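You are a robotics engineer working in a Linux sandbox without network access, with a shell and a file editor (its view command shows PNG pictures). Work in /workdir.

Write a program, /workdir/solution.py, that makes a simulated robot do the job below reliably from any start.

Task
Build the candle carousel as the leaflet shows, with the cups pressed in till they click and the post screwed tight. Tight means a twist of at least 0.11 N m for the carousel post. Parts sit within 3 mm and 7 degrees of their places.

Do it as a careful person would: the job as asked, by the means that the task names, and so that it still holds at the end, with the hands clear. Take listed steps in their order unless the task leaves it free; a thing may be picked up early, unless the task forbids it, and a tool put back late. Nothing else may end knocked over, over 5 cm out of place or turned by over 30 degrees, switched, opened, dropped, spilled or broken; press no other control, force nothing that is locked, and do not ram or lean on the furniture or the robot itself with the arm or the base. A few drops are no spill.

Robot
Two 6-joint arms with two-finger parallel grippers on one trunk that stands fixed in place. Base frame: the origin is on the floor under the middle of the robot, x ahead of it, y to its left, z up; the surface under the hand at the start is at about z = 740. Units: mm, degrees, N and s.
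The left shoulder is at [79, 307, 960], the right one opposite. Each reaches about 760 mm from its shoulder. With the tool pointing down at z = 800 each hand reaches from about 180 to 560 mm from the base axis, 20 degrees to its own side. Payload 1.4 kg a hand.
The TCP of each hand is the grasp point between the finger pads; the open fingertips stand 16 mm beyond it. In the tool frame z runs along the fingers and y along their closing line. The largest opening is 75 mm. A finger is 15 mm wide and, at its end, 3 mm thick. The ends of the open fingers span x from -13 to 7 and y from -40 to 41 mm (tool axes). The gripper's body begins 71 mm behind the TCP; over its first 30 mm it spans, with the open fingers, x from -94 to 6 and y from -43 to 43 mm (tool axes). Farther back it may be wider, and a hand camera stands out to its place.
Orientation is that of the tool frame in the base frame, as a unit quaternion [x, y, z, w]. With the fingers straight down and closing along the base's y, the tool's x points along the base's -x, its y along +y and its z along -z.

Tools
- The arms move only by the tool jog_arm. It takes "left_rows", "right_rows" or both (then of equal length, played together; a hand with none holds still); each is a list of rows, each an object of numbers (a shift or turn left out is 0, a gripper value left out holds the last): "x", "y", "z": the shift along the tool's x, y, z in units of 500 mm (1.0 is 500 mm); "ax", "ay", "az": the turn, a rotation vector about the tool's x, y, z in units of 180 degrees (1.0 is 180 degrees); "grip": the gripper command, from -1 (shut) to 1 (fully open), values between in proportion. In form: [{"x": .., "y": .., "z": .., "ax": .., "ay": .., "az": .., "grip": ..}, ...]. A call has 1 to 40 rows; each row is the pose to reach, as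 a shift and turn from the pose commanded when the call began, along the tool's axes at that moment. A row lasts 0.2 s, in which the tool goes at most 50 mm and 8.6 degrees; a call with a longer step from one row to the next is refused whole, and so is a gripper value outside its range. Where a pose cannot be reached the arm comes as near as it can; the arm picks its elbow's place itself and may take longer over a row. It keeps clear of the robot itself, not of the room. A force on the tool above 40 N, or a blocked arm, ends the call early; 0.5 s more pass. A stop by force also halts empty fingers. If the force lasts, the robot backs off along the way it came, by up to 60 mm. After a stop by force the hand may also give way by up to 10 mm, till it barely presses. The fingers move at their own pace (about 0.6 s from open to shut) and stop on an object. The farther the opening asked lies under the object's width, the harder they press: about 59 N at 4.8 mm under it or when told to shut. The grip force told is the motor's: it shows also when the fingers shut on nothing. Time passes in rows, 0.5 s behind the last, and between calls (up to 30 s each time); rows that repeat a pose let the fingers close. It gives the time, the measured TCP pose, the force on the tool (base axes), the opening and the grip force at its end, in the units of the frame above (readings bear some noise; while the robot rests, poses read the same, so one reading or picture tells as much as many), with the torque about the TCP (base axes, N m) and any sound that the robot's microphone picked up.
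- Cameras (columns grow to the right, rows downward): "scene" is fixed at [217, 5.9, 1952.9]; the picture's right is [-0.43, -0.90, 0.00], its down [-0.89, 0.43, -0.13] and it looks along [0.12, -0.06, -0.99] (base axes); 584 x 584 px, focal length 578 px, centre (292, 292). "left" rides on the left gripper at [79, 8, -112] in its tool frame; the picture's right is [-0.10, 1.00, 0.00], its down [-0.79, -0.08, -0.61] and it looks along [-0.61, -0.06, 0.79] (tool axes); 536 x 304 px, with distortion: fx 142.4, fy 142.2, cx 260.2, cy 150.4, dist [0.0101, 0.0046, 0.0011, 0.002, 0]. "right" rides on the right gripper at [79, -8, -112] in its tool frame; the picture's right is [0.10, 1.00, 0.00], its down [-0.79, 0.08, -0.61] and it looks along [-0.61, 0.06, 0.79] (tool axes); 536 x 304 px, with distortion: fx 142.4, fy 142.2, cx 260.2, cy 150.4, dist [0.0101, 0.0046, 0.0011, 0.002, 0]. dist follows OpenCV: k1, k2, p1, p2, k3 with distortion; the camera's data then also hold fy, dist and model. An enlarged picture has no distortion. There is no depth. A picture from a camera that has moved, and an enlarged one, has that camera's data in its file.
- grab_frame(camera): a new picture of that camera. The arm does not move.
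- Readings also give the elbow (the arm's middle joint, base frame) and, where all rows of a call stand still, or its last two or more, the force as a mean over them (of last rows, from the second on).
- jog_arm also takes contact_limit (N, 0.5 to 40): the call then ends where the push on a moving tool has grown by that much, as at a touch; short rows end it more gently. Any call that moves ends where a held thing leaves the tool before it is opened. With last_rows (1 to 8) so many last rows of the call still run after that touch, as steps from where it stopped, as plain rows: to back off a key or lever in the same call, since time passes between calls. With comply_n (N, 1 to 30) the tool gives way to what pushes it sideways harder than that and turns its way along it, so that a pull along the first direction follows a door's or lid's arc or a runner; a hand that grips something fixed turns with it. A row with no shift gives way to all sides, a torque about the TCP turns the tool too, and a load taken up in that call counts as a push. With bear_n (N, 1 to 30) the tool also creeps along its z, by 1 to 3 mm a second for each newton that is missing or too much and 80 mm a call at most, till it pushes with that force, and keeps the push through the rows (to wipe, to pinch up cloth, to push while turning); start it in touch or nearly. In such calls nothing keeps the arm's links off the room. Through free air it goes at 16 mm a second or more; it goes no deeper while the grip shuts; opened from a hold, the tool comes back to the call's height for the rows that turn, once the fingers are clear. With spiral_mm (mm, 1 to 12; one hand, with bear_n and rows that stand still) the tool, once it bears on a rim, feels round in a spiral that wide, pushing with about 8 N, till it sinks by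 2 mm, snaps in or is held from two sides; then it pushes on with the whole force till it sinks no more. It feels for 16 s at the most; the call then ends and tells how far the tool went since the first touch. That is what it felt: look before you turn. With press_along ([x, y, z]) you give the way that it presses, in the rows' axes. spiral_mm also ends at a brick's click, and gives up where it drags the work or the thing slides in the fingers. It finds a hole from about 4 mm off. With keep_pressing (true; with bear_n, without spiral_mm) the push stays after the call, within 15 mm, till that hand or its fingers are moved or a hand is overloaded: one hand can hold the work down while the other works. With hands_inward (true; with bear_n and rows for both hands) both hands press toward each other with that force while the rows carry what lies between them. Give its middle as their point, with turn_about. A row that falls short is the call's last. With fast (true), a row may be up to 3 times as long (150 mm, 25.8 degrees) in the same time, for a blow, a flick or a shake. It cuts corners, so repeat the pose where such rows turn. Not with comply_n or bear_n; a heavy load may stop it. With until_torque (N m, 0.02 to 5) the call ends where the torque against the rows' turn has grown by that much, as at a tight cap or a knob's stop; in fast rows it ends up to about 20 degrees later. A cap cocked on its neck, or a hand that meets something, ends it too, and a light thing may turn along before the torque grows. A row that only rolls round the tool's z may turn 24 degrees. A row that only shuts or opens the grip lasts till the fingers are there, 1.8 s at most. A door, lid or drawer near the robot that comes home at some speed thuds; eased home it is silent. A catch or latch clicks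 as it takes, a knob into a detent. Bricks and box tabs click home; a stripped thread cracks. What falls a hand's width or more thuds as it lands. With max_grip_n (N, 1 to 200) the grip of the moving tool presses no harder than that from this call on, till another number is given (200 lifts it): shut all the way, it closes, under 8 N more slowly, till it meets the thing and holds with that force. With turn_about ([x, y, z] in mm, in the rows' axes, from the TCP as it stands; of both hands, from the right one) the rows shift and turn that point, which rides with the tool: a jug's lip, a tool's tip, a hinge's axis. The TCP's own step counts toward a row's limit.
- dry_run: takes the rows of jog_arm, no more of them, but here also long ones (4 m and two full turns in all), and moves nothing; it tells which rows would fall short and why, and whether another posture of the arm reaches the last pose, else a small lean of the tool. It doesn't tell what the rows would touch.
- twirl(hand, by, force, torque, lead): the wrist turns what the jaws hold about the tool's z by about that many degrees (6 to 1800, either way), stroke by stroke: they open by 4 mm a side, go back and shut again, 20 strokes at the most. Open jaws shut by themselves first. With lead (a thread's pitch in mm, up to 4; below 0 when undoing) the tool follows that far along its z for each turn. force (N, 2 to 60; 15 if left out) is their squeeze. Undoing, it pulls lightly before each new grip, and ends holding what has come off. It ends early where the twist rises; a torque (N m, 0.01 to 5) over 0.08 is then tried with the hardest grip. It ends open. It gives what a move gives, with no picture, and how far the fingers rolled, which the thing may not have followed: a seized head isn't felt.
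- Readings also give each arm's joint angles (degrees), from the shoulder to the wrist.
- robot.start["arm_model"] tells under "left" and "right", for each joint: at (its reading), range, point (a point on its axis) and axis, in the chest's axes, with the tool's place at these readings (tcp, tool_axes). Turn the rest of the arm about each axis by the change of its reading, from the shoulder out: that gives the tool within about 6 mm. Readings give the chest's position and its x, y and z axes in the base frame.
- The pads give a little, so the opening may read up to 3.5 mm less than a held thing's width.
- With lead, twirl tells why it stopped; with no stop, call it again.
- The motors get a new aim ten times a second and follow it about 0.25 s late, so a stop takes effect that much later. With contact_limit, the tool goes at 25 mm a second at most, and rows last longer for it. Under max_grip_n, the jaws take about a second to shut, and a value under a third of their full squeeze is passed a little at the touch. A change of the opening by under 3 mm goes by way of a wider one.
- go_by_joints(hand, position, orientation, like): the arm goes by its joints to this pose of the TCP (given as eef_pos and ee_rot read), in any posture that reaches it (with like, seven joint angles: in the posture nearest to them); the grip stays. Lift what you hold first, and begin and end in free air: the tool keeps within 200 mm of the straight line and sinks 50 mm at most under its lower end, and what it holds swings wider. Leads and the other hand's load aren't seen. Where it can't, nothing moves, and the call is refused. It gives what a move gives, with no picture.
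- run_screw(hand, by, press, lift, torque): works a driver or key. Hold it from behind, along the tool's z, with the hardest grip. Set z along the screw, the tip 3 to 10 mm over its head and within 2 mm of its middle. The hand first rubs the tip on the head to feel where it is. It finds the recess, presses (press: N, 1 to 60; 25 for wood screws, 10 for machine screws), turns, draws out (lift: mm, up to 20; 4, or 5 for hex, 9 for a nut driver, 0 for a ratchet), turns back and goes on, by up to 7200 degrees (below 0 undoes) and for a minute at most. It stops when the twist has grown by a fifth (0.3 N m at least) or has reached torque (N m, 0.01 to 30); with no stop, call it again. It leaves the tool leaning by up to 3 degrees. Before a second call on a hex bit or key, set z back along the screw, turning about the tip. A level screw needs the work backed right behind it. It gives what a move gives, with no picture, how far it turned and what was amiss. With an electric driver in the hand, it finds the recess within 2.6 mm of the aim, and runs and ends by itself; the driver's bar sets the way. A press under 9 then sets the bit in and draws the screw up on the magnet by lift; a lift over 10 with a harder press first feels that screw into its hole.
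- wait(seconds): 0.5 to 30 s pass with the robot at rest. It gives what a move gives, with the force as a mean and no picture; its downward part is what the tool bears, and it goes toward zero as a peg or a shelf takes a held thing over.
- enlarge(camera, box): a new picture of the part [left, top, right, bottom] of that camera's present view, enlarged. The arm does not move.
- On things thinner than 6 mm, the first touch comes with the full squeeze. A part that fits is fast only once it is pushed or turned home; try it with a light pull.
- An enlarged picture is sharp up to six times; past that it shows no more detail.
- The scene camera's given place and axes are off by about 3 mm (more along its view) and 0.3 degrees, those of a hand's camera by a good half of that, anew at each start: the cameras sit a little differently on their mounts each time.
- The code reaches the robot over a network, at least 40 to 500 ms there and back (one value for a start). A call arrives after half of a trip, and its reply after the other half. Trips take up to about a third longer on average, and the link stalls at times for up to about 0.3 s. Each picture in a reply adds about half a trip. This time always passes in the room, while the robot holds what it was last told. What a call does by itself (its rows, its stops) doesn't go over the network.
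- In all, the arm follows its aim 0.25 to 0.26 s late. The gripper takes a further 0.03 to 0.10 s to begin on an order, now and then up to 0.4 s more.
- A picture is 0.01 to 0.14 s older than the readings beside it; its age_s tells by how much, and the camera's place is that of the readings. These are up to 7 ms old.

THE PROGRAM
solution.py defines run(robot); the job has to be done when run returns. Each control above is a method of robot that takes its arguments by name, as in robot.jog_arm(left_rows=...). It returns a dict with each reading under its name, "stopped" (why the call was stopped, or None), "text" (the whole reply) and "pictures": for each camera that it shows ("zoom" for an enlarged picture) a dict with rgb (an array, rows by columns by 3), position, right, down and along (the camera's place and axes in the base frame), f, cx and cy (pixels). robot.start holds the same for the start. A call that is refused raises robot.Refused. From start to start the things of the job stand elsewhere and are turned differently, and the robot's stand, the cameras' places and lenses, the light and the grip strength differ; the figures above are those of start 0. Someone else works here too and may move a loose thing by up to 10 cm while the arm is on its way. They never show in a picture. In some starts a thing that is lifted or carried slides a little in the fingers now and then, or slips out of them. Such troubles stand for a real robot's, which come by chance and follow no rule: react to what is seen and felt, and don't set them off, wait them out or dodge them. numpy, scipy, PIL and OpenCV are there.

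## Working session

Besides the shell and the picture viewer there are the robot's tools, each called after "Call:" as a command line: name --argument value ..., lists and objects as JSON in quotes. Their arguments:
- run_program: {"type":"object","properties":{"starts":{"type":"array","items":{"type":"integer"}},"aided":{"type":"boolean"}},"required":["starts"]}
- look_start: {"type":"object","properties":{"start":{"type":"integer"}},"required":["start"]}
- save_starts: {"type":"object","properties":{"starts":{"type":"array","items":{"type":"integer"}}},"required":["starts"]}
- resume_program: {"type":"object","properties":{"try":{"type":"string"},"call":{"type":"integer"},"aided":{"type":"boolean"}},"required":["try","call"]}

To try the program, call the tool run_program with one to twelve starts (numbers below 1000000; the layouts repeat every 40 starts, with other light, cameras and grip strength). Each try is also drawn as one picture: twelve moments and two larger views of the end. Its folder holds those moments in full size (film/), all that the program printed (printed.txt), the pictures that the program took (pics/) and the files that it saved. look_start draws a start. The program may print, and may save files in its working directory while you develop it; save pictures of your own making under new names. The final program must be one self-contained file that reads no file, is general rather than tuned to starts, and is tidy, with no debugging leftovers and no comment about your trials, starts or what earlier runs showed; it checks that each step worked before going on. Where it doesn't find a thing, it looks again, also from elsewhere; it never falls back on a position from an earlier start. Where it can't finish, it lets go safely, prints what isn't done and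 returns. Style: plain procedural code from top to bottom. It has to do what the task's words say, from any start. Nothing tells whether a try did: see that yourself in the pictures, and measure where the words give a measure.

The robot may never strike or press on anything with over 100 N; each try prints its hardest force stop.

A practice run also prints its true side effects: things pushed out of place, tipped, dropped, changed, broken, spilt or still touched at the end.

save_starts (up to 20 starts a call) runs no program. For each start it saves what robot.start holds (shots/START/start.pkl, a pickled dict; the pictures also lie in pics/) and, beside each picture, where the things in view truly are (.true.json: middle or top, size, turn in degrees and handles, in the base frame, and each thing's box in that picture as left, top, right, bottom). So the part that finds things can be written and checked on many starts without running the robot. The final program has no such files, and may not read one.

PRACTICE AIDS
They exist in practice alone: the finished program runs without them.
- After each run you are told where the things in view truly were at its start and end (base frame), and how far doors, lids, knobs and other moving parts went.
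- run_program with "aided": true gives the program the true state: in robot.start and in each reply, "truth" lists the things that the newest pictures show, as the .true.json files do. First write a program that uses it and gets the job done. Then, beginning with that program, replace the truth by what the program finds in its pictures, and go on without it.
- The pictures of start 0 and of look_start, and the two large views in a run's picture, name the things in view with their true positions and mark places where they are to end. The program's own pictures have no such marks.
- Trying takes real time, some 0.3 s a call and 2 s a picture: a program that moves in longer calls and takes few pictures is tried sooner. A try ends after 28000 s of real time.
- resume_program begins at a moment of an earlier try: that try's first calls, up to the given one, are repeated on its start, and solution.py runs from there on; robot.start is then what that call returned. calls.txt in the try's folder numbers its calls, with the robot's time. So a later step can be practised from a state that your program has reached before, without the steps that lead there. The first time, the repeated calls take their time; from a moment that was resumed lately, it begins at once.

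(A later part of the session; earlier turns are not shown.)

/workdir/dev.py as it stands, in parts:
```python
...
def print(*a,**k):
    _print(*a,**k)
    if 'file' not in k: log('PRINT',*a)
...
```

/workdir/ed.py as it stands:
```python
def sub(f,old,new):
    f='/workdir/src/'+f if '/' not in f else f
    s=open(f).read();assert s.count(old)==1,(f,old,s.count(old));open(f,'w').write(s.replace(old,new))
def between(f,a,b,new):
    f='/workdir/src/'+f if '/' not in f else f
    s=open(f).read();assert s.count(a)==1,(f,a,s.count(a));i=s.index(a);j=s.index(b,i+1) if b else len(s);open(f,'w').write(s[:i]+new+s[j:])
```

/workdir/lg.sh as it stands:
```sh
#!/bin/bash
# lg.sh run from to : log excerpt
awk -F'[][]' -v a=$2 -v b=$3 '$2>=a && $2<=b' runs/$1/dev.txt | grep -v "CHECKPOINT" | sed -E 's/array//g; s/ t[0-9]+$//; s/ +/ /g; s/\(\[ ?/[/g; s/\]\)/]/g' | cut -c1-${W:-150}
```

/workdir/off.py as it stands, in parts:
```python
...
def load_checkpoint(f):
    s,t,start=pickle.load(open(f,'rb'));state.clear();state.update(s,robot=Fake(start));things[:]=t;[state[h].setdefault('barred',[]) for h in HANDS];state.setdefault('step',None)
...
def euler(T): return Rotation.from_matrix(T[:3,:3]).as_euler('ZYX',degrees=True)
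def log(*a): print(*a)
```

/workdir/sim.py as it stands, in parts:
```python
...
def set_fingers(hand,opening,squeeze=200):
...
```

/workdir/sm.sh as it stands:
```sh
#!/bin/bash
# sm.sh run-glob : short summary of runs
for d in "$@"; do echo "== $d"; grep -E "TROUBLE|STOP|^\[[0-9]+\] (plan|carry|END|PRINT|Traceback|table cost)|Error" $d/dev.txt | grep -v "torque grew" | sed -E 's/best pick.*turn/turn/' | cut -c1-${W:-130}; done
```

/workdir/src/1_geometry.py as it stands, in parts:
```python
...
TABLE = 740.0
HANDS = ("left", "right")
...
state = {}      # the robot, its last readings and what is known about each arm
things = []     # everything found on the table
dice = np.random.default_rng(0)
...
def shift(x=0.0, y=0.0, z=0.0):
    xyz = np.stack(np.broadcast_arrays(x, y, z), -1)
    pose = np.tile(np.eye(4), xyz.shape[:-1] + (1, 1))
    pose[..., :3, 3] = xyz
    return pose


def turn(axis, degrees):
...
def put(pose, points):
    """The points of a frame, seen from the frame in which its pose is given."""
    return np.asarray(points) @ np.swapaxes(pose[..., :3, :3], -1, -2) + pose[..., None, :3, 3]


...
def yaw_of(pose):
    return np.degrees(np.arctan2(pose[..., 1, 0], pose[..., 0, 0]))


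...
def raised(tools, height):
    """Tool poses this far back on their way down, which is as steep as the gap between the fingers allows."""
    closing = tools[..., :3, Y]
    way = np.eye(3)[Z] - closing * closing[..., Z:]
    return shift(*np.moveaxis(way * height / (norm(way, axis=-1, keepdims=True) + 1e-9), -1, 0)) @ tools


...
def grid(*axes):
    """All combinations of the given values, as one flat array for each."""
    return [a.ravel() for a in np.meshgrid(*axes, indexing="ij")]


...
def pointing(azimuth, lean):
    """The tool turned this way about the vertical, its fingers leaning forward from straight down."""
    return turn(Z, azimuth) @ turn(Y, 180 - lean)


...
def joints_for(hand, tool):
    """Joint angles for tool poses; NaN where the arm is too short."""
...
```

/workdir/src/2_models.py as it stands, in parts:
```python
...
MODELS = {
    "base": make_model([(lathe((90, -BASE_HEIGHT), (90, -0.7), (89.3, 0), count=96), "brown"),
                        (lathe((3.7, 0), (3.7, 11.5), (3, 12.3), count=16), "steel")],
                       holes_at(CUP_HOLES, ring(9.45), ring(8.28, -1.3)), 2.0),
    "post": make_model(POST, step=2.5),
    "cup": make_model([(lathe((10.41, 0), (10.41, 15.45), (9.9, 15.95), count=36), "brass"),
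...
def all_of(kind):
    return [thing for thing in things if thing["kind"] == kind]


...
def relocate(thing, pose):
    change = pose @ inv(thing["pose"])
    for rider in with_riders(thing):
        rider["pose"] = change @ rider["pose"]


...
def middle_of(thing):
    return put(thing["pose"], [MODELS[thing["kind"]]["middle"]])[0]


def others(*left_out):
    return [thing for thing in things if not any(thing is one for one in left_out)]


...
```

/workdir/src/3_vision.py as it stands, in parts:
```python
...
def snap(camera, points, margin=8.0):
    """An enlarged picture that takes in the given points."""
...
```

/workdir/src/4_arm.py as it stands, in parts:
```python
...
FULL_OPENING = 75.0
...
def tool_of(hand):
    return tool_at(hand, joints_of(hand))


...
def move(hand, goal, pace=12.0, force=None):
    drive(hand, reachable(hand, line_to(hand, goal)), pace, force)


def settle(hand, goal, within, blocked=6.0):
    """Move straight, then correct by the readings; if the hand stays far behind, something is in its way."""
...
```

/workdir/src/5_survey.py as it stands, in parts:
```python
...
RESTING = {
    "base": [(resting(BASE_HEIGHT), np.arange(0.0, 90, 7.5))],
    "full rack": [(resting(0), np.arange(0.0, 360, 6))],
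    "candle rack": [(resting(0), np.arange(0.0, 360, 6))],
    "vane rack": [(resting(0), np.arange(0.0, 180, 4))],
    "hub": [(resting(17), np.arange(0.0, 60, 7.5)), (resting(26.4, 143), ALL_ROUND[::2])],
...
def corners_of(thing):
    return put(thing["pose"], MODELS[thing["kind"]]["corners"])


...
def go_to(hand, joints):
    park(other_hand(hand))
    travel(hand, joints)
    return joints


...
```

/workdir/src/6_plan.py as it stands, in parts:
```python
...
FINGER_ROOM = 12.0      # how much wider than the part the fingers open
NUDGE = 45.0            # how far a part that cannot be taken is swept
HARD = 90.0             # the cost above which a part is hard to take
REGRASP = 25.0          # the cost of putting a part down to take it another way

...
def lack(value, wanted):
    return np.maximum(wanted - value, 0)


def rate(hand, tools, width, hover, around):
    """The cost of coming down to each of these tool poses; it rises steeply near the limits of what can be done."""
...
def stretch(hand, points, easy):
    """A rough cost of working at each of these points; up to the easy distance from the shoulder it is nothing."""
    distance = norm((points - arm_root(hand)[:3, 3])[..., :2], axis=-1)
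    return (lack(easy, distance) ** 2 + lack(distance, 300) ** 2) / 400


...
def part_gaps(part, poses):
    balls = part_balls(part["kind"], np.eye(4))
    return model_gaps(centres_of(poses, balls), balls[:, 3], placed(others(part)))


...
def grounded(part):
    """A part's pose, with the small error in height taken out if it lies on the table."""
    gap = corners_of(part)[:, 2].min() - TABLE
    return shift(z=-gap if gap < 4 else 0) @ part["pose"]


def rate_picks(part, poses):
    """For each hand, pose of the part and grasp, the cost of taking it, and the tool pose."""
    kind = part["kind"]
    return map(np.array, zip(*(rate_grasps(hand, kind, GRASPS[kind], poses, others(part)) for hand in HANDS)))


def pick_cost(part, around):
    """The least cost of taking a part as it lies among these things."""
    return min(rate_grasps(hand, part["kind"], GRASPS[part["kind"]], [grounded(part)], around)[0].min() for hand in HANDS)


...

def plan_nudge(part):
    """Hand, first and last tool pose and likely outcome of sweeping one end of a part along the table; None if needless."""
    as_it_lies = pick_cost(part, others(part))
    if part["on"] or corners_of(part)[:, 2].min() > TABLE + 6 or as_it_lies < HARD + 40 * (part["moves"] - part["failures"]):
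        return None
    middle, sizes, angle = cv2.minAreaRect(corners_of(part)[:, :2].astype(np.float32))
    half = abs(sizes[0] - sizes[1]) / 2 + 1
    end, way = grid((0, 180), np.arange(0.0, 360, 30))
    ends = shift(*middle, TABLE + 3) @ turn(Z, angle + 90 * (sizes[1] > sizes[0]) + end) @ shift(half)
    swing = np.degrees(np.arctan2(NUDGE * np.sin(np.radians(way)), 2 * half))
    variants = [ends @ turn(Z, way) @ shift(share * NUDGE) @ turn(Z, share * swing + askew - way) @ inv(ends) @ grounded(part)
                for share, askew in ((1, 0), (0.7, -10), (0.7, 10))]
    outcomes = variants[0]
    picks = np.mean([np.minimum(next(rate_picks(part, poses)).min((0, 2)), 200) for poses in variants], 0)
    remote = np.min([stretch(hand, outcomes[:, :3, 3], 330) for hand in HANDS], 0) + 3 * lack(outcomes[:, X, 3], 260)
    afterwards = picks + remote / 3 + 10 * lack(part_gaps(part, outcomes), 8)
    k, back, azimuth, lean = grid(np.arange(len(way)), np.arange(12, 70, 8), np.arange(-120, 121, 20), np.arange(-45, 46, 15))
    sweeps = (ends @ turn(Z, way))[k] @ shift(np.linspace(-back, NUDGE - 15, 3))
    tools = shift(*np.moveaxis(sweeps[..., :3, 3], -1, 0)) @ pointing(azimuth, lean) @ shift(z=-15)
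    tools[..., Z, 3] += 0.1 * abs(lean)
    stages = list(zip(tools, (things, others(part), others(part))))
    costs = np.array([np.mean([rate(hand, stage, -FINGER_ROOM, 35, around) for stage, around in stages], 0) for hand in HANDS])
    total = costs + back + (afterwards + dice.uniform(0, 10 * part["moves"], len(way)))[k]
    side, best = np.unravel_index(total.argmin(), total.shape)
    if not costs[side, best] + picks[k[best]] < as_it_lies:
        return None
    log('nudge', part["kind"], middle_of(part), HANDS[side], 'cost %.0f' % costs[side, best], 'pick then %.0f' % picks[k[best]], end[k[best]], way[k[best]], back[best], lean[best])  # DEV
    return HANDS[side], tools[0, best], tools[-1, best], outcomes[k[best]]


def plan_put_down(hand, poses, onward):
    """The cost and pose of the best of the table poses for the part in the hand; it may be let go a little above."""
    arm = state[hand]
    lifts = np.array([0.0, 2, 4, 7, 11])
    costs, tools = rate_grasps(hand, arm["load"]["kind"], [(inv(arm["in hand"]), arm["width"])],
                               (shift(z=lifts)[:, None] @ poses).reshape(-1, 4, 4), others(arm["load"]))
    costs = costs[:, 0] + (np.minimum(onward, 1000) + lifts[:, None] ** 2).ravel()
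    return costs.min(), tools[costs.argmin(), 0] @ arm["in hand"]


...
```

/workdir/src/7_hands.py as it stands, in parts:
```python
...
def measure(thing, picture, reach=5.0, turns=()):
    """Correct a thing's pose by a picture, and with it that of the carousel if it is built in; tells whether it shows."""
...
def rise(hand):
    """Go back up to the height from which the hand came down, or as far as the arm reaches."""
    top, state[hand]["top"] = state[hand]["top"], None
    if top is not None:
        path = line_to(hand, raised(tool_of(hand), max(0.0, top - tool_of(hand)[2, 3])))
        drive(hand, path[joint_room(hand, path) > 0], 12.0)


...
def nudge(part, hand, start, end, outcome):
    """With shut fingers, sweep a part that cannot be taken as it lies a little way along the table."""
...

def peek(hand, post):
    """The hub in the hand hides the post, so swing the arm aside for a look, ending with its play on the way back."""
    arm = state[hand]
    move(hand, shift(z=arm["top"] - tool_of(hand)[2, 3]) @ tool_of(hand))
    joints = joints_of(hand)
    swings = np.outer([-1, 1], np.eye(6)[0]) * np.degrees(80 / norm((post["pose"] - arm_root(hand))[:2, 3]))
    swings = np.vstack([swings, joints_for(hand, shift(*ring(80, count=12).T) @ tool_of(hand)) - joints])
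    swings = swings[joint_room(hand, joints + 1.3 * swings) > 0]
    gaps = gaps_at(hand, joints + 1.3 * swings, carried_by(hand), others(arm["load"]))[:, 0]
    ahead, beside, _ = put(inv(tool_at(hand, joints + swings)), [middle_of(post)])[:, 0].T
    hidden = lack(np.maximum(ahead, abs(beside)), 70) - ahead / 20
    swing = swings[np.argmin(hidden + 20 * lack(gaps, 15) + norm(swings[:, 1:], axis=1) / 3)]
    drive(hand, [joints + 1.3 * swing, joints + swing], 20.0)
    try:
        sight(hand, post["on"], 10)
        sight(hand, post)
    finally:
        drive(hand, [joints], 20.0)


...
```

```bash
cd /workdir && sed -n 1,139p src/1_geometry.py | grep -n -A8 -E "def (pointing|grid|raised|shift|turn)\b"; grep -n "nudge" sim.py | head; sed -n 1,200p sim.py | cut -c1-260
```

```text
29:def shift(x=0.0, y=0.0, z=0.0):
30-    xyz = np.stack(np.broadcast_arrays(x, y, z), -1)
31-    pose = np.tile(np.eye(4), xyz.shape[:-1] + (1, 1))
32-    pose[..., :3, 3] = xyz
33-    return pose
34-
35-
36:def turn(axis, degrees):
37-    angle = np.radians(degrees)
38-    i, j = (axis + 1) % 3, (axis + 2) % 3
39-    pose = np.tile(np.eye(4), np.shape(angle) + (1, 1))
40-    pose[..., i, i] = pose[..., j, j] = np.cos(angle)
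41-    pose[..., j, i] = np.sin(angle)
42-    pose[..., i, j] = -np.sin(angle)
43-    return pose
44-
--
74:def raised(tools, height):
75-    """Tool poses this far back on their way down, which is as steep as the gap between the fingers allows."""
76-    closing = tools[..., :3, Y]
77-    way = np.eye(3)[Z] - closing * closing[..., Z:]
78-    return shift(*np.moveaxis(way * height / (norm(way, axis=-1, keepdims=True) + 1e-9), -1, 0)) @ tools
79-
80-
81-def wrap(degrees, period=360.0):
82-    return (degrees + period / 2) % period - period / 2
--
85:def grid(*axes):
86-    """All combinations of the given values, as one flat array for each."""
87-    return [a.ravel() for a in np.meshgrid(*axes, indexing="ij")]
88-
89-
90-# ---------------------------------------------------------------- kinematics
91-
92-JOINT_LOW = np.array([-148.0, -88, 2, -88, 2, -118])
93-JOINT_HIGH = np.array([173.0, 118, 175, 88, 178, 118])
--
113:def pointing(azimuth, lean):
114-    """The tool turned this way about the vertical, its fingers leaning forward from straight down."""
115-    return turn(Z, azimuth) @ turn(Y, 180 - lean)
116-
117-
118-def tool_at(hand, joints):
119-    return links(hand, joints)[3]
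120-
121-
179:_nudge=nudge
180:def nudge(part,*a):
181:    t=min([t for t in W if t['kind']==part['kind']],key=lambda t:norm(middle_of(t)-middle_of(part)));S['events'].append('nudge-'+part['kind']);S['ghost']=t
182:    try: _nudge(part,*a)
"""kinematic stand-in for the robot with fake perception: finds planner dead ends.  python sim.py first last [drop p] [move p]"""
import os;os.environ['OMP_NUM_THREADS']=os.environ['OPENBLAS_NUM_THREADS']='1'
exec(open('/workdir/off.py').read())
import traceback
W=[];S={};START=pickle.load(open('/workdir/shots/9/start.pkl','rb'))
def log(*a): print(f"[{S['calls']}]",*a,file=S['log'],flush=True)
def checkpoint(name):
    if 0: pickle.dump(({k:v for k,v in state.items() if k!='robot'},things,START),open(f"/tmp/sim/cp{S['seed']}_{S['calls']}.pkl",'wb'))
def print(*a,**k):
    import builtins
    if 'file' in k: builtins.print(*a,**k)
    else: S['said']=a[0]
def overlay(*a): pass
def noise(mm,deg): return from_step(np.r_[R.normal(0,mm,3),R.normal(0,deg,3)])
def riders(t): return [t]+[r for o in W if o['on'] is t for r in riders(o)]
def move_true(t,pose):
    c=pose@inv(t['pose'])
    for r in riders(t): r['pose']=c@r['pose']
def gap_true(kind,pose,rest):
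    b=part_balls(kind,np.eye(4));return model_gaps(centres_of(pose,b),b[:,3],placed(rest),40)[0]
def layout():
    W.clear();U=R.uniform;b=np.array([U(355,600),U(-175,70)]);left=b[1]+U(585,655);front=min(U(100,270),b[0]-220)
    def add(kind,make,gap=12):
        for _ in range(500):
            p=make();c=put(p,MODELS[kind]['corners'])
            if c[:,0].min()>max(front+20,150) and c[:,1].max()<left-30 and c[:,1].min()>left-1230 and gap_true(kind,p,W)>gap and (kind not in PARTS or min(norm(c.mean(0)[:2]-[60,300*s]) for s in(1,-1))<675): break
        W.append(dict(kind=kind,pose=p,on=None,fast=False));return W[-1]
    at=lambda x,y,yaw,rest:shift(x,y)@turn(Z,yaw)@rest
    add('base',lambda:at(*b,U(0,360),resting(20)));add('leaflet',lambda:at(max(b[0]+U(160,320),610),b[1]+U(-90,90),U(-5,5),resting(0)))
    c=add('candle rack',lambda:at(np.clip(b[0]+U(-100,120),330,580),b[1]+U(170,350),U(-115,-65),resting(0)),20)
    v=add('vane rack',lambda:at(np.clip(b[0]+U(-80,100),330,560),b[1]-U(240,400),U(85,97),resting(0)),20)
    add('hub',lambda:at(b[0]-U(30,200),b[1]-U(40,360),U(0,360),resting(17)),20)
    for _ in range(4): add('cup',lambda:at(c['pose'][0,3]+U(-230,190),c['pose'][1,3]+U(-420,200),0,resting(12)),20)
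    for k in range(6):
        r=R.random() if k==0 else 1
        if r<.35: W.append(dict(kind='vane',pose=v['pose']@shift(50.*R.integers(6)-125,0,25.6)@turn(Z,R.choice([90,-90]))@DROOP,on=None,fast=False));continue
        rest=RESTING['vane'][2 if r<.45 else 0][0]
        add('vane',lambda:at(v['pose'][0,3]+U(-220,130),v['pose'][1,3]+U(-220,330),U(0,360),rest)@shift(-32))
    for kind,seat in [('post',RACKED_POST)]+[('candle',s) for s in RACKED_CANDLES]: W.append(dict(kind=kind,pose=c['pose']@seat,on=c,fast=False))
    S['table']=np.array([[front,left-1260],[front+700,left]])
class Robot:
    start=START
    class Refused(Exception): pass
def call(control,**k): S['calls']+=1;return state['reading']
def seats_true(t):
    if t['kind'] not in PARTS: return []
    p=PARTS[t['kind']];return [(s,s['pose']@seat) for s in W if s['kind']==p['support'] and (s['on'] or s['kind']=='base') for seat in p['seats']]
def seat_under(t):
    for s,g in seats_true(t):
        e=inv(g)@t['pose']
        if norm(e[:2,3])<14 and -30<e[2,3]<PARTS[t['kind']]['depth'] and tilt_of(e)<9 and (t['kind']!='vane' or abs(yaw_of(e))<9): return s,g,e[2,3]
def fall(t,wild=False):
    kind=t['kind'];ways=[r for r,_ in RESTING[kind]][:3 if kind=='vane' else 9];up=t['pose'][2,:3]
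    if kind in('post','candle') and tilt_of(t['pose'])>8 or wild and kind in('post','candle'): rest=ways[0]
    elif wild: rest=ways[R.choice(len(ways))] if R.random()<.5 else ways[0]
    elif kind=='vane' and -142<np.degrees(np.arctan2(up[1],up[2]))<20 or kind=='hub' and tilt_of(t['pose'])<80: rest=ways[0]
    elif kind!='vane': rest=min(ways,key=lambda r:abs(tilt_of(r)-tilt_of(t['pose'])))
    else: rest=max(ways,key=lambda r:r[2,:3]@up)
    axis=2 if kind in('post','candle') and abs(rest[2,2])<.5 else 0
    head=lambda p:np.degrees(np.arctan2(p[1,axis],p[0,axis]))
    for k in range(300):
        p=turn(Z,head(t['pose'])-head(rest)+R.normal(0,90 if wild else 1.5))@rest;m=middle_of(t)+R.normal(0,40 if wild else 1+k/10,3)
        p=shift(*(m-put(p,[MODELS[kind]['middle']])[0])[:2])@p
        if gap_true(kind,p,[o for o in W if not any(o is r for r in riders(t))])>-1: break
    move_true(t,p)
def let_go(hand,wild=False):
    t=S['held'].pop(hand)[0];u=None if wild else seat_under(t)
    if S.get('turning'): u=(*seats_true(t)[0],0);S['turning']=False
    if t['kind']=='base' : move_true(t,shift(*t['pose'][:2,3],760)@turn(Z,yaw_of(t['pose'])));return
    if u and u[2]<3.5:
        s,g,_=u;p=g@(DROOP if t['kind']=='vane' else turn(Z,yaw_of(inv(g)@t['pose'])));t['on']=s
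        if t['kind']=='post': p=p@shift(z=-4.5*min(S['screwed']/1080,1));t['fast']=S['screwed']>=1080
        move_true(t,p)
    else:
        low=corners_of(t)[:,2].min()-TABLE
        if low>14: S['events'].append(f"drop-{t['kind']}");log('SIM dropped',t['kind'],low)
        t['on']=None;fall(t,low>25)
def set_width(hand,w): state['reading']=dict(state['reading']);state['reading'][hand+'_grip_width']=w
def set_fingers(hand,opening,squeeze=200):
    S['calls']+=1
    if opening>0:
        if hand in S['held']: let_go(hand)
        set_width(hand,min(opening,75));return opening
    tool=tool_of(hand);pad=put(tool,slab((-4,0,4),(-4,0,4),(4,8,12,15)))
    c=[t for t in W if t['kind'] in GRASPS and model_gaps(pad.T[None],np.zeros(len(pad)),placed([t]))[0]<0]
    if not c: set_width(hand,0.);return 0.
    t=min(c,key=lambda t:t['kind']=='base');S['picks']+=1;S['turning']=t['kind']=='post' and t['on'] is not None and t['on']['kind']=='base' and state['part']['kind']=='post' and state['part']['on'] is all_of('base')[0] and not state['part']['done']
    if t['kind']=='post' and t['fast'] and not S['turning']: t=t['on']
    in_hand=inv(tool)@t['pose'];seated=t['on'] is not None and t['kind'] in('hub','post') and t['on']['kind']!='candle rack'
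    if not seated and t['kind']!='base':
        k=3 if R.random()<.12 else 1;in_hand=shift(z=10)@shift(R.normal(0,.9*k),0,R.normal(0,.8*k))@from_step(np.r_[0,0,0,R.normal(0,[.6,1.2*k,.8])])@shift(z=-10)@in_hand
    S['picks']-=seated;t['on']=None;S['held'][hand]=t,in_hand;S['jam']=None;set_width(hand,state[hand]['width']-1.2)
def follow(hand,path,pace=35.,force=None,**options):
    arm=state[hand];S['calls']+=1;path=subdivide(hand,[aim_of(hand),*path],8,3);assert np.isfinite(path).all();stopped=None
    held=S['held'].get(hand);end=path[-1];tool=tool_at(hand,end)@noise(.4,.1)
    if held and S.get('turning'):
        turned=-sum(wrap(np.diff(yaw_of(tool_at(hand,path)@held[1]))));S['screwed']+=turned
        if S['screwed']>1080 and options: stopped='the torque grew'
    elif held:
        t=held[0];move_true(t,tool@held[1]);u=seat_under(t)
        if u:
            if S['jam'] is None: S['jam']=R.random()<.15 and state[hand]['load'] is not None
            floor=PARTS[t['kind']]['depth']*(.99 if norm((inv(u[1])@t['pose'])[:2,3])>3.2 else .6 if S['jam'] else 0)
            tool=shift(z=max(0,floor-u[2]))@tool
            if t['kind']=='cup' and (force or 0)>5 and not floor: state['clicked']=True;t['fast']=True
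        else: S['jam']=None;tool=shift(z=max(0,TABLE-corners_of(t)[:,2].min()))@tool
    b=finger_balls(opening_of(hand));tool=shift(z=max(0,TABLE-(put(tool,b[:,:3])[:,2]-b[:,3]).min()))@tool
    q=joints_for(hand,tool);q=q if np.isfinite(q).all() else end
    rest=[o for o in W if o is not S.get('ghost') and not(held and any(o is r for r in riders(held[0])))]
    if pace>15 and S['move'] and R.random()<S['move']:
        t=R.choice([o for o in rest if o['kind'] in GRASPS and not o['on'] and abs(corners_of(o)[:,2].min()-TABLE)<3 and not any(o is h[0] for h in S['held'].values())] or [None])
        for _ in range(20 if t else 0):
            p=shift(*R.uniform(-70,70,2))@t['pose']
            if gap_true(t['kind'],p,[o for o in W if not any(o is r for r in riders(t))])>15 and 200<p[0,3]<620 and abs(p[1,3])<S['table'][1,1]-80: move_true(t,p);S['events'].append('moved-'+t['kind']);log('SIM moved',t['kind']);break
    balls=np.vstack([finger_balls(opening_of(hand)+3*bool(held)),BODY_BALLS]+([part_balls(held[0]['kind'],held[1])] if held and pace>15 else []))
    c,r=arm_balls(hand,np.vstack([path[1:-1] if force is None else np.zeros((0,6)),q]),balls)
    g=model_gaps(c,r,placed(rest),1).min()
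    if g<-2.2:
        k=min(rest,key=lambda o:model_gaps(c,r,placed([o]),1).min())['kind'];S['events'].append(f'hit-{k}{g:.0f}');log('SIM hit',k,g,'pace',pace)
    set_joints(hand,q);arm.update(aim=end,force=None if stopped else force)
    if held:
        move_true(held[0],tool_of(hand)@held[1])
        if pace>15 and held[0]['kind']!='base' and state[hand]['load'] and R.random()<S['drop']:
            move_true(held[0],tool_at(hand,path[R.integers(len(path))])@held[1]);let_go(hand,True);set_width(hand,0.);stopped='the held thing left the tool'
    return stopped
def snap(camera,points,margin=8.):
    S['calls']+=1;S['pics']+=1
    if camera not in HANDS: return dict(eye=shift(400,0,1900)@turn(X,180),f=570.,centre=np.array([600.,600]),screens=[],hidden=np.zeros((1200,1200),np.uint8))
    tool=tool_of(camera)
    return dict(tool=tool,eye=tool@state[camera]['mount'],f=142.,centre=np.array([260.,150]),hidden=np.zeros((304,536),np.uint8),
                screens=[ConvexHull(put(tool,c)).equations for c in [s[0] for s in finger_solids(opening_of(camera))]+GRIPPER_BODY]+[ConvexHull(SHELF['solids'][0][0]-[12,0,0]).equations])
def share(t,picture):
    k=(id(t),t['pose'].tobytes())
    if k not in picture: picture[k]=visible_edges(MODELS[t['kind']],t['pose'],picture,[o for o in W if o is not t])[2]
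    return picture[k]
def alike(t,guess):
    kind=t['kind']
    if kind=='vane': return t['pose']
    period={'base':90,'hub':60,'candle rack':360,'vane rack':180}.get(kind,.01)
    return t['pose']@turn(Z,period*np.round(yaw_of(inv(t['pose'])@guess)/period))
def fit(model,guess,picture,spread,reach,around=(),axes=None,prior=None):
    kind=[k for k,m in MODELS.items() if m is model][0]
    for t in W:
        if t['kind']==kind:
            p=alike(t,guess)
            if norm(put(p,model['corners'])-put(guess,model['corners']),axis=1).mean()<reach+3: return p@noise(.3,.25),.9*min(1,share(t,picture)/.25)
    return guess,.2
def unexplained(kind,around): return [t for t in W if t['kind']==kind and all(norm(middle_of(t)-middle_of(o))>9 for o in around if o['kind']==kind)]
def recognise(kind,picture,place,around,reach=None,ways=None):
    for t in sorted(unexplained(kind,around),key=lambda t:norm(middle_of(t)-place)):
        ups=[r[2,:3] for r,_ in ways];up=t['pose'][2,:3]
        if abs(middle_of(t)-place)[:2].max()<reach+8 and share(t,picture)>.3 and max(u@up if kind=='vane' else np.cos(np.arccos(np.clip(u[2],-1,1))-np.arccos(np.clip(up[2],-1,1))) for u in ups)>.95:
            S['yaw',kind]=t;return alike(t,shift(*place)@ways[0][0])@noise(1,.5),.9
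    return None,0.
def collect(kind,count,pictures):
    for t in unexplained(kind,things):
        if len(all_of(kind))<count and not t['on'] and any(share(t,p)>.5 for p in pictures): add_thing(kind,t['pose']@noise(2,1))
    return len(all_of(kind))==count
def match_riders(thing,picture):
    t=[t for t in W if t['kind']==thing['kind']][0]
    if norm(middle_of(t)-middle_of(thing))>10 or share(t,picture)<.15: return False
    e=yaw_of(inv(thing['pose'])@alike(t,thing['pose']));relocate(thing,thing['pose']@turn(Z,e));return True
def survey():
    things.clear();state['floor']=TABLE;state['table seen']=S['table'].copy();state['table']=S['table'].copy();state['wall']=S['table'][1,1]+100
    for h in HANDS: set_joints(h,parked(h));state[h]['offsets']=R.normal(0,[1,1.5,1.5,2,2,2]);set_joints(h,parked(h))
    for t in W:
        n=add_thing(t['kind'],t['pose']@noise(1.5,.4) if t['kind']!='base' else t['pose'].copy(),all_of('candle rack')[0] if t['on'] else None);n['done']=t['kind']=='base'
        if t['on']: n['pose']=n['on']['pose']@inv(t['on']['pose'])@t['pose']
    log('layout',' '.join('%s:%d,%d'%(t['kind'],*middle_of(t)[:2]) for t in W if t['kind']!='candle'))
_attempt=attempt
def attempt(step,*a):
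    r=_attempt(step,*a)
    if not r: S['events'].append('T:'+state['last trouble'].replace('the ','').replace(' ','_')[:34])
    if not r and 'first' not in S: S['first']=1;pickle.dump(({k:v for k,v in state.items() if k!='robot'},things,START),open(f"/tmp/sim/first{S['seed']}.pkl",'wb'))
    if S['calls']>6000: raise RuntimeError('too long')
    return r
_turn_hub=turn_hub
def turn_hub(*a): S['turns']+=1;_turn_hub(*a)
_nudge=nudge
def nudge(part,*a):
    t=min([t for t in W if t['kind']==part['kind']],key=lambda t:norm(middle_of(t)-middle_of(part)));S['events'].append('nudge-'+part['kind']);S['ghost']=t
    try: _nudge(part,*a)
    finally: S['ghost']=None
    t['pose']=part['pose']@shift(*R.normal(0,5,3));t['pose']=turn(Z,0)@shift(*t['pose'][:3,3])@turn(Z,R.normal(0,12))@shift(*-t['pose'][:3,3])@t['pose'];fall(t)
def trial(seed,drop=0,move=0,keep=False):
    global R,dice
    os.makedirs('/tmp/sim',exist_ok=True);R=np.random.default_rng(seed);dice=np.random.default_rng(0);S.clear()
    S.update(seed=seed,keep=keep,calls=0,pics=0,picks=0,turns=0,screwed=0,held={},events=[],drop=drop,move=move,said='',log=open(f'/tmp/sim/{seed}.txt','w'));layout();t0=time.process_time()
    try: run(Robot())
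    except Exception as e: log(traceback.format_exc());S['said']='CRASH '+repr(e)[:80]
    ok=all(t['on'] and t['on']['kind']==PARTS[t['kind']]['support'] and (t['fast'] or t['kind'] not in('post','cup')) for t in W if t['kind'] in PARTS) and not S['held']
    pickle.dump(({k:v for k,v in state.items() if k!='robot'},things,START),open(f'/tmp/sim/end{seed}.pkl','wb'));ev={}
    for e in S['events']: ev[e]=ev.get(e,0)+1
    return f"{seed} {'ok' if ok else 'FAIL'} c{S['calls']} p{S['picks']} t{S['turns']} {time.process_time()-t0:.0f}s "+' '.join(k+(f'*{n}' if n>1 else '') for k,n in ev.items())+('' if ok and S['said']=='The carousel is built.' else ' || '+S['said'][:110])
if __name__=='__main__':
    from multiprocessing import Pool
    from functools import partial
    a=sys.argv[1:];seeds=range(*map(int,a[0].split('-'))) if '-' in a[0] else list(map(int,a[0].split(',')))
    with Pool(2) as pool:
        for line in pool.imap_unordered(partial(trial,drop=float(a[1]) if a[1:] else 0,move=float(a[2]) if a[2:] else 0,keep=len(seeds)<5),seeds): print(line,file=sys.stdout,flush=True)
```

```bash
cd /workdir && python - <<'E'
exec(open('ed.py').read())
between('6_plan.py','def plan_nudge(part):','def plan_put_down(','''def sweeps(pushes, way, length):
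    """Pushes at a part's end with shut fingers, which swing it and carry it more or less far.

    Gives the likely motions for each push, and for each way of making one: its number, path, azimuth, lean and cost.
    """
    swing = np.degrees(np.arctan2(NUDGE * np.sin(np.radians(way)), length))
    motions = [shift(share * NUDGE) @ turn(Z, share * swing + askew) for share, askew in ((1, 0), (0.7, -10), (0.7, 10))]
    k, back, azimuth, lean = grid(np.arange(len(way)), np.arange(12, 70, 8), np.arange(-120, 121, 20), np.arange(-45, 46, 15))
    return motions, k, pushes[k] @ shift(np.linspace(-back, NUDGE - 15, 3)), azimuth, lean, back + 25


def drags(pushes, way):
    """The same for pinching a part's end as it comes, and dragging it."""
    motions = [shift(DRAG) @ turn(Z, askew) for askew in (0, -10, 10)]
    k, flip, lean = grid(np.arange(len(way)), (0, 180), np.arange(-60, 61, 10))
    return motions, k, pushes[k] @ shift(np.linspace(0, DRAG, 3))[:, None], (yaw_of(pushes) - way)[k] + flip, lean, 0


def best_nudge(part, pushes, width, motions, k, paths, azimuth, lean, extra):
    """The merit of the best of these sweeps or drags, the cost of it and of then taking the part, and its plan."""
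    variants = [pushes @ motion @ inv(pushes) @ grounded(part) for motion in motions]
    outcomes = variants[0]
    picks = np.mean([np.minimum(next(rate_picks(part, poses)).min((0, 2)), 200) for poses in variants], 0)
    remote = np.min([stretch(hand, outcomes[:, :3, 3], 330) for hand in HANDS], 0) + 3 * lack(outcomes[:, X, 3], 260)
    afterwards = picks + remote / 3 + 10 * lack(part_gaps(part, outcomes), 8) + dice.uniform(0, 10 * part["moves"], len(picks))
    tools = shift(*np.moveaxis(paths[..., :3, 3], -1, 0)) @ pointing(azimuth, lean) @ shift(z=-15)
    tools[..., Z, 3] += 0.1 * abs(lean)
    stages = list(zip(tools, (things, others(part), others(part))))
    costs = np.array([np.mean([rate(hand, stage, width, 35, around) for stage, around in stages], 0) for hand in HANDS])
    total = costs + extra + afterwards[k]
    side, best = np.unravel_index(total.argmin(), total.shape)
    log('nudge', part["kind"], middle_of(part), HANDS[side], 'width %.0f total %.0f' % (width, total.min()), 'cost %.0f' % costs[side, best], 'pick then %.0f' % picks[k[best]], tools[0, best, :2, 3], tools[-1, best, :2, 3], lean[best])  # DEV
    plan = HANDS[side], tools[0, best], tools[-1, best], width, outcomes[k[best]]
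    return total.min(), costs[side, best] + picks[k[best]], plan


def plan_nudge(part):
    """Hand, first and last tool pose, width and likely outcome of shifting a part by one end; None if that is needless."""
    as_it_lies = pick_cost(part, others(part))
    if part["on"] or corners_of(part)[:, 2].min() > TABLE + 6 or as_it_lies < HARD + 40 * (part["moves"] - part["failures"]):
        return None
    middle, sizes, angle = cv2.minAreaRect(corners_of(part)[:, :2].astype(np.float32))
    half = abs(sizes[0] - sizes[1]) / 2 + 1
    end, way = grid((0, 180), np.arange(0.0, 360, 30))
    pushes = shift(*middle, TABLE + 3) @ turn(Z, angle + 90 * (sizes[1] > sizes[0]) + end) @ shift(half) @ turn(Z, way)
    options = [best_nudge(part, pushes, -FINGER_ROOM, *sweeps(pushes, way, 2 * half))]
    if min(sizes) + FINGER_ROOM < FULL_OPENING:
        options.append(best_nudge(part, pushes, min(sizes), *drags(pushes, way)))
    _, cost, plan = min(options, key=lambda option: option[0])
    return plan if cost < as_it_lies else None


''')
sub('6_plan.py','''NUDGE = 45.0            # how far a part that cannot be taken is swept
''','''NUDGE = 45.0            # how far a part that cannot be taken is swept
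DRAG = 80.0             # and how far it is dragged
''')
between('7_hands.py','def nudge(','def peek(','''def nudge(part, hand, start, end, width, outcome):
    """Shift a part that cannot be taken as it lies along the table, with the fingers shut behind it or on it."""
    part["moves"] += 1
    set_fingers(hand, width + FINGER_ROOM, 10)
    go_to(hand, joints_for(hand, raised(start, 35)))
    planned = middle_of(part)
    measure(part, snap(hand, corners_of(part), 13), 10)
    error = shift(*middle_of(part) - planned)
    state[hand].update(width=width, top=tool_of(hand)[2, 3])
    part["unsure"] = True
    settle(hand, error @ start, 2.0)
    set_fingers(hand, 0, 10)
    move(hand, error @ end, 6.0)
    relocate(part, outcome)
    set_fingers(hand, width + FINGER_ROOM, 10)
    move(hand, error @ shift(*(start - end)[:3, 3] / 10) @ end)
    rise(hand)


''')
E
cat > /tmp/drag.py <<'E'
exec(open('/workdir/off.py').read())
load_checkpoint('runs/042_start25/cp577.pkl');state.setdefault('clicked',False)
v=min(all_of('vane'),key=lambda t:middle_of(t)[0])
print(middle_of(v),euler(v['pose']))
t=time.time();print(plan_nudge(v) is not None,time.time()-t)
things[:]=[x for x in things if x is v or x['kind'] not in('vane','vane rack')]
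for way in (0,1):
  for x in (185,205):
    for yaw in range(-60,121,20):
        pose=turn(Z,float(yaw))@RESTING['vane'][way][0]
        m=put(pose,[MODELS['vane']['middle']])[0]
        v['pose']=shift(x-m[0],-300-m[1])@pose
        print('way',way,'x',x,'yaw',yaw,'as it lies %.0f'%pick_cost(v,others(v)));p=plan_nudge(v)
E
python /tmp/drag.py 2>&1 | cut -c1-170
```

```text
[ 189.05 -314.49  749.93] [-28.38  -3.45 -76.04]
nudge vane [ 189.05 -314.49  749.93] right width -12 total 196 cost 14 pick then 24 [ 214.75 -296.95] [ 220.99 -346.56] -30
nudge vane [ 189.05 -314.49  749.93] right width 32 total 82 cost 26 pick then 2 [ 218.22 -325.28] [ 297.6  -315.29] -20
True 4.520684480667114
way 0 x 185 yaw -60 as it lies 32
way 0 x 185 yaw -40 as it lies inf
nudge vane [ 185.   -300.    749.73] right width -12 total 198 cost 12 pick then 14 [ 199.13 -281.15] [ 227.48 -340.75] -30
nudge vane [ 185.   -300.    749.73] right width 32 total 61 cost 7 pick then 2 [ 211.32 -316.57] [ 291.07 -322.92] -20
way 0 x 185 yaw -20 as it lies inf
nudge vane [ 185.   -300.    749.73] right width -12 total 236 cost 12 pick then 71 [ 191.83 -277.46] [ 238.86 -323.76] -30
nudge vane [ 185.   -300.    749.73] right width 32 total 68 cost 7 pick then 5 [ 215.4  -306.57] [ 292.51 -285.26] -20
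way 0 x 185 yaw 0 as it lies inf
nudge vane [ 185.   -300.    749.73] right width -12 total 270 cost 13 pick then 104 [ 204.85 -275.15] [ 233.85 -315.88] -30
nudge vane [ 185.   -300.    749.73] right width 32 total 94 cost 7 pick then 28 [ 215.81 -295.77] [ 295.45 -288.18] -20
way 0 x 185 yaw 20 as it lies inf
nudge vane [ 185.   -300.    749.73] right width -12 total 327 cost 11 pick then 175 [ 197.74 -315.58] [ 230.64 -267.81] -30
nudge vane [ 185.   -300.    749.73] right width 32 total 81 cost 7 pick then 33 [ 212.51 -285.49] [ 292.25 -291.84] -20
way 0 x 185 yaw 40 as it lies inf
nudge vane [ 185.   -300.    749.73] right width -12 total 355 cost 27 pick then 179 [ 188.67 -270.77] [ 237.07 -283.33] -30
nudge vane [ 185.   -300.    749.73] right width 32 total 69 cost 8 pick then 14 [ 205.89 -276.96] [ 283.32 -297.06] -20
way 0 x 185 yaw 60 as it lies inf
nudge vane [ 185.   -300.    749.73] right width -12 total 357 cost 18 pick then 200 [ 203.56 -298.34] [ 198.81 -248.57] -30
nudge vane [ 185.   -300.    749.73] left width 32 total inf cost inf pick then 108 [ 200.01 -264.05] [ 233.25 -191.29] -60
way 0 x 185 yaw 80 as it lies inf
nudge vane [ 185.   -300.    749.73] right width -12 total 340 cost 46 pick then 168 [ 177.39 -344.43] [ 205.75 -303.25] -30
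nudge vane [ 185.   -300.    749.73] left width 32 total inf cost inf pick then 200 [ 186.81 -261.09] [ 193.16 -181.34] -60
way 0 x 185 yaw 100 as it lies 110
way 0 x 185 yaw 120 as it lies 104
way 0 x 205 yaw -60 as it lies 5
way 0 x 205 yaw -40 as it lies 58
way 0 x 205 yaw -20 as it lies inf
nudge vane [ 205.   -300.    749.73] right width -12 total 153 cost 13 pick then 12 [ 232.15 -283.43] [ 245.47 -331.63] -30
nudge vane [ 205.   -300.    749.73] right width 32 total 34 cost 7 pick then 2 [ 235.4  -306.57] [ 312.51 -285.26] -20
way 0 x 205 yaw 0 as it lies inf
nudge vane [ 205.   -300.    749.73] right width -12 total 225 cost 13 pick then 71 [ 224.85 -275.15] [ 253.85 -315.88] -30
nudge vane [ 205.   -300.    749.73] right width 32 total 32 cost 10 pick then 3 [ 186.88 -300.44] [ 266.52 -292.84] -30
way 0 x 205 yaw 20 as it lies inf
nudge vane [ 205.   -300.    749.73] right width -12 total 219 cost 19 pick then 83 [ 220.28 -310.66] [ 248.64 -269.48] -30
nudge vane [ 205.   -300.    749.73] right width 32 total 32 cost 7 pick then 3 [ 232.51 -285.49] [ 304.75 -251.12] -20
way 0 x 205 yaw 40 as it lies inf
nudge vane [ 205.   -300.    749.73] right width -12 total 233 cost 18 pick then 98 [ 223.01 -304.79] [ 235.57 -256.4 ] -30
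nudge vane [ 205.   -300.    749.73] right width 32 total 22 cost 8 pick then 2 [ 225.89 -276.96] [ 303.   -255.65] -20
way 0 x 205 yaw 60 as it lies inf
nudge vane [ 205.   -300.    749.73] right width -12 total 169 cost 44 pick then 29 [ 182.66 -339.15] [ 223.39 -310.15] -30
nudge vane [ 205.   -300.    749.73] right width 32 total 22 cost 8 pick then 3 [ 216.75 -271.2 ] [ 289.51 -304.45] -20
way 0 x 205 yaw 80 as it lies inf
nudge vane [ 205.   -300.    749.73] right width -12 total 124 cost 42 pick then 4 [ 182.15 -342.25] [ 234.53 -317.33] -30
nudge vane [ 205.   -300.    749.73] left width 32 total inf cost inf pick then 176 [ 206.81 -261.09] [ 213.16 -181.34] -60
way 0 x 205 yaw 100 as it lies 85
way 0 x 205 yaw 120 as it lies 26
way 1 x 185 yaw -60 as it lies inf
nudge vane [ 185.   -300.    751.62] right width -12 total 197 cost 10 pick then 46 [ 204.88 -306.1 ] [ 201.44 -355.98] -30
nudge vane [ 185.   -300.    751.62] right width 31 total 67 cost 29 pick then 4 [ 199.75 -330.23] [ 271.62 -295.09] -30
way 1 x 185 yaw -40 as it lies inf
nudge vane [ 185.   -300.    751.62] right width -12 total 219 cost 10 pick then 72 [ 205.77 -298.93] [ 219.59 -346.98] -30
nudge vane [ 185.   -300.    751.62] right width 31 total 51 cost 8 pick then 5 [ 207.49 -321.71] [ 285.13 -341.  ] -20
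way 1 x 185 yaw -20 as it lies inf
nudge vane [ 185.   -300.    751.62] right width -12 total 254 cost 10 pick then 106 [ 204.61 -294.46] [ 234.03 -334.88] -30
nudge vane [ 185.   -300.    751.62] right width 31 total 61 cost 8 pick then 15 [ 213.56 -312.71] [ 293.12 -304.28] -20
way 1 x 185 yaw 0 as it lies inf
nudge vane [ 185.   -300.    751.62] right width -12 total 324 cost 15 pick then 151 [ 184.47 -322.45] [ 243.77 -293.47] -30
nudge vane [ 185.   -300.    751.62] right width 31 total 114 cost 7 pick then 49 [ 216.19 -302.18] [ 296.   -307.69] -20
way 1 x 185 yaw 20 as it lies inf
nudge vane [ 185.   -300.    751.62] right width -12 total 346 cost 30 pick then 150 [ 181.27 -297.93] [ 244.7  -279.68] -30
nudge vane [ 185.   -300.    751.62] right width 31 total 122 cost 7 pick then 62 [ 215.05 -291.38] [ 291.93 -269.26] -20
way 1 x 185 yaw 40 as it lies inf
nudge vane [ 185.   -300.    751.62] right width -12 total 336 cost 14 pick then 179 [ 200.92 -274.95] [ 239.31 -291.99] -30
nudge vane [ 185.   -300.    751.62] right width 31 total 82 cost 8 pick then 27 [ 210.29 -281.62] [ 289.84 -273.19] -20
way 1 x 185 yaw 60 as it lies inf
nudge vane [ 185.   -300.    751.62] right width -12 total 376 cost 21 pick then 200 [ 185.41 -272.13] [ 235.29 -275.58] -30
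nudge vane [ 185.   -300.    751.62] right width 31 total 53 cost 12 pick then 2 [ 203.8  -272.11] [ 283.61 -277.62] -30
way 1 x 185 yaw 80 as it lies inf
nudge vane [ 185.   -300.    751.62] right width -12 total 371 cost 45 pick then 200 [ 171.88 -342.36] [ 206.58 -306.36] -30
nudge vane [ 185.   -300.    751.62] left width 31 total inf cost inf pick then 200 [ 194.45 -262.03] [ 213.74 -184.39] -60
way 1 x 185 yaw 100 as it lies inf
nudge vane [ 185.   -300.    751.62] right width -12 total 224 cost 41 pick then 63 [ 172.19 -345.05] [ 219.08 -310.92] -30
nudge vane [ 185.   -300.    751.62] left width 31 total inf cost inf pick then 200 [ 180.9  -261.09] [ 172.47 -181.54] -60
way 1 x 185 yaw 120 as it lies inf
nudge vane [ 185.   -300.    751.62] right width -12 total 148 cost 10 pick then 24 [ 187.92 -349.28] [ 220.31 -301.17] -30
nudge vane [ 185.   -300.    751.62] right width 31 total 40 cost 28 pick then 2 [ 199.8  -330.23] [ 266.16 -374.91] -30
way 1 x 205 yaw -60 as it lies 10
way 1 x 205 yaw -40 as it lies inf
nudge vane [ 205.   -300.    751.62] right width -12 total 136 cost 10 pick then 13 [ 220.21 -295.57] [ 234.04 -343.62] -15
nudge vane [ 205.   -300.    751.62] right width 31 total 21 cost 8 pick then 3 [ 227.49 -321.71] [ 304.38 -299.6 ] -20
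way 1 x 205 yaw -20 as it lies inf
nudge vane [ 205.   -300.    751.62] right width -12 total 191 cost 10 pick then 71 [ 219.05 -291.1 ] [ 248.47 -331.52] -15
nudge vane [ 205.   -300.    751.62] right width 31 total 28 cost 8 pick then 3 [ 233.56 -312.71] [ 313.12 -304.28] -20
way 1 x 205 yaw 0 as it lies inf
nudge vane [ 205.   -300.    751.62] right width -12 total 232 cost 9 pick then 99 [ 228.77 -288.55] [ 247.22 -326.28] -15
nudge vane [ 205.   -300.    751.62] right width 31 total 36 cost 7 pick then 5 [ 236.19 -302.18] [ 316.   -307.69] -20
way 1 x 205 yaw 20 as it lies inf
nudge vane [ 205.   -300.    751.62] right width -12 total 236 cost 12 pick then 83 [ 208.89 -325.21] [ 254.69 -277.69] -30
nudge vane [ 205.   -300.    751.62] right width 31 total 36 cost 7 pick then 8 [ 235.05 -291.38] [ 312.69 -310.66] -20
way 1 x 205 yaw 40 as it lies inf
nudge vane [ 205.   -300.    751.62] right width -12 total 213 cost 12 pick then 69 [ 217.27 -322.36] [ 244.07 -262.04] -30
nudge vane [ 205.   -300.    751.62] right width 31 total 24 cost 8 pick then 2 [ 230.29 -281.62] [ 309.84 -273.19] -20
way 1 x 205 yaw 60 as it lies inf
nudge vane [ 205.   -300.    751.62] right width -12 total 193 cost 48 pick then 32 [ 178.19 -335.32] [ 223.11 -313.36] -30
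nudge vane [ 205.   -300.    751.62] right width 31 total 31 cost 8 pick then 2 [ 222.48 -274.08] [ 294.35 -238.94] -20
way 1 x 205 yaw 80 as it lies inf
nudge vane [ 205.   -300.    751.62] right width -12 total 143 cost 8 pick then 27 [ 186.33 -348.12] [ 226.58 -306.36] -30
nudge vane [ 205.   -300.    751.62] right width 31 total 40 cost 23 pick then 3 [ 213.13 -267.36] [ 290.77 -286.65] -30
way 1 x 205 yaw 100 as it lies inf
nudge vane [ 205.   -300.    751.62] right width -12 total 115 cost 11 pick then 24 [ 190.89 -347.31] [ 237.78 -313.18] -30
nudge vane [ 205.   -300.    751.62] left width 31 total inf cost inf pick then 157 [ 200.9  -261.09] [ 192.47 -181.54] -60
way 1 x 205 yaw 120 as it lies 63
```

```bash
cd /workdir && W=200 ./sm.sh runs/042_start27 | grep -vE "pushed|sits|seat costs" | cut -c1-160 | tail -32; grep "THING vane" runs/042_start27/dev.txt | cut -c1-100; W=170 ./lg.sh 042_start27 775 900 | grep -v TEXT | cut -c1-150 | awk 'NR<26 || /TROUBLE|plan/'
```

```text
== runs/042_start27
[69] carry right [381.54 -56.34] [300. -40.] 180.0
[93] plan post left 6 pick 1 onward 3 finish 3 turn 0.0 tilts 9 10
[220] plan cup left 4 pick 1 onward 6 finish 6 turn 0.0 tilts 11 10
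[260] plan cup left 6 pick 1 onward 5 finish 5 turn 0.0 tilts 9 10
[316] plan cup left 5 pick 0 onward 5 finish 5 turn 0.0 tilts 1 0
[350] plan cup left 5 pick 0 onward 40 finish 40 turn 0.0 tilts 1 0
[381] plan candle left 6 pick 1 onward 1 finish 1 turn 0.0 tilts 9 10
[412] plan candle left 5 pick 0 onward 2 finish 2 turn 0.0 tilts 1 0
[448] plan candle left 5 pick 0 onward 2 finish 2 turn 0.0 tilts 1 0
[484] plan candle left 5 pick 0 onward 29 finish 29 turn 0.0 tilts 1 0
[515] plan hub right 6 pick 1 onward 1 finish 1 turn 0.0 tilts 10 10
[552] plan vane right 3 pick 3 onward 18 finish 18 turn 0.0 tilts 8 8
[586] plan vane right 58 pick 11 onward 40 finish 40 turn 0.0 tilts 21 55
[598] table cost 52.0 [480.36  -5.   746.2 ] 120.0 77.0
[609] plan vane right 58 pick 9 onward 40 finish 40 turn 0.0 tilts 21 55
[648] plan vane right 58 pick 30 onward 50 finish 50 turn 60.0 tilts 21 55
[663] plan vane right 58 pick 30 onward 40 finish 40 turn 0.0 tilts 21 55
[699] plan vane right 17 pick 55 onward 105 finish inf turn 0 tilts 37 112
[710] table cost 78.0 [ 267.89 -364.31  756.1 ] -0.0 125.0
[719] plan vane right 58 pick 12 onward 50 finish 50 turn 60.0 tilts 21 55
[735] plan vane right 58 pick 11 onward 40 finish 40 turn 0.0 tilts 21 55
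[745] table cost 57.0 [491.66  13.93 746.2 ] 160.0 77.0
[766] plan vane right 58 pick 13 onward 50 finish 50 turn 60.0 tilts 21 55
[783] plan vane right 58 pick 13 onward 40 finish 40 turn 0.0 tilts 21 55
[843] TROUBLE a vane was not found 
[879] TROUBLE a vane was not found 
[909] plan vane right 14 pick 9 onward 98 finish inf turn 0 tilts 15 90
[920] table cost 74.0 [248.17 134.87 746.2 ] -0.0 77.0
[932] plan vane left 7 pick 22 onward 51 finish 51 turn 0.0 tilts 38 38
[990] PRINT The carousel is built.
[990] END real 2581 s cpu 481 s rss 418
[69] THING vane rack [ 401.6 -364.   746.9] [89.  1. -9.]  
[69] THING vane [ 468.4 -238.7  779.2] [-2. -1. -2.]  
[69] THING vane [ 556.7 -287.5  772. ] [ 34.  -7. -77.]  
[69] THING vane [ 499.  -456.4  764.6] [-137.   -1.  -73.]  
[69] THING vane [ 459.9 -453.9  746.3] [-136.   -4.  -75.]  
[69] THING vane [ 237.7 -432.7  750.5] [152.  -6. -75.]  
[69] THING vane [ 314.7 -488.6  748.1] [152.  -5. -75.]  
[783] see hub q 0.80 at [301.9 -46.5 940.3] [-118. -0.3 -0.2] d [-0.7 1.1 -0.8] rot 1.3
[783] plan vane right 58 pick 13 onward 40 finish 40 best pick 3 best finish 21 turn 0.0 tilts 21 55
[786] see vane q 0.99 at [ 347.6 -503.2 742.6] [152.5 -4. -75.9] d [ 2. -0.3 -0.1] rot 0.5
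[789] see vane q 0.97 at [ 348.4 -503.8 742. ] [152.3 -3.9 -75.9] d [ 0.8 -0.6 -0.6] rot 0.2
[794] load vane q 0.99 first 0.99 change [ 0.9 0. 1.3 -0.9 -3.1 0.5] w 14.6
[794] seat costs [41.]
[794] route 120 5
[796] load vane q 0.95 first 0.95 change [-0.1 -0.2 0.5 -0.4 -0.4 -0.3] w 14.6
[797] see hub q 0.51 at [299.6 -41.4 940.7] [-116.3 -0.1 0. ] d [-2.3 5.2 0.4] rot 1.7
[799] see hub q 0.65 at [299.5 -41.1 941. ] [-116.3 -0.1 0. ] d [-0. 0.2 0.3] rot 0.1
[801] load vane q 0.96 first 0.96 change [-0.1 -0.1 0.2 -0.2 -0.2 -0.1] w 14.6
[802] see hub q 0.63 at [300.6 -41.9 940.5] [-116.6 -0.1 -0. ] d [ 1.1 -0.8 -0.4] rot 0.2
[804] see hub q 0.63 at [300.7 -42. 940.7] [-116.6 -0.1 -0. ] d [ 0.1 -0. 0.2] rot 0.1
[806] height by readings -0.2
[806] pushed vane 4.0 gap 0.7 height -0.2 clicks False [-0.4, -0.4, 3.9]
[810] see hub q 0.82 at [300.9 -42.4 941. ] [-115.4 -0.1 -0.2] d [ 0.3 -0.4 0.3] rot 1.2
[811] see vane q 0.93 at [287.1 -71.8 941.5] [-115.6 3.5 -0.7] d [0.2 0.1 0.2] rot 1.5
[811] sits vane q 0.93 [0.49 0.15 0.47] tilt 3.6
[813] recognise vane pic 813 [ 499. -456. 765.] q 0.03 ([477.8, -453.1, 765.1], [19., -1., -73.])
[815] recognise vane pic 815 [ 499. -456. 765.] q 0.02 ([488.5, -435.8, 764.5], [-99., -1., -73.])
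[817] recognise vane pic 817 [ 499. -456. 765.] q 0.34 ([407.3, -479.4, 751.4], [98., 11., 9.])
[819] recognise vane pic 819 [ 499. -456. 765.] q 0.41 ([733.3, -807.7, 763.4], [68., -14., -76.])
[839] recognise vane pic 829 [1002. 388. 755.] q 0.28 ([984. , 415.3, 748.4], [73., -7., -76.])
[839] recognise vane pic 839 [661. 140. 755.] q 0.52 ([674.2, 174.7, 750. ], [-125., 8., 144.])
[839] recognise vane pic 825 [624. 122. 755.] q 0.39 ([623.8, 93.6, 757.4], [69., 2., -78.])
[843] TROUBLE a vane was not found 
[879] TROUBLE a vane was not found 
```

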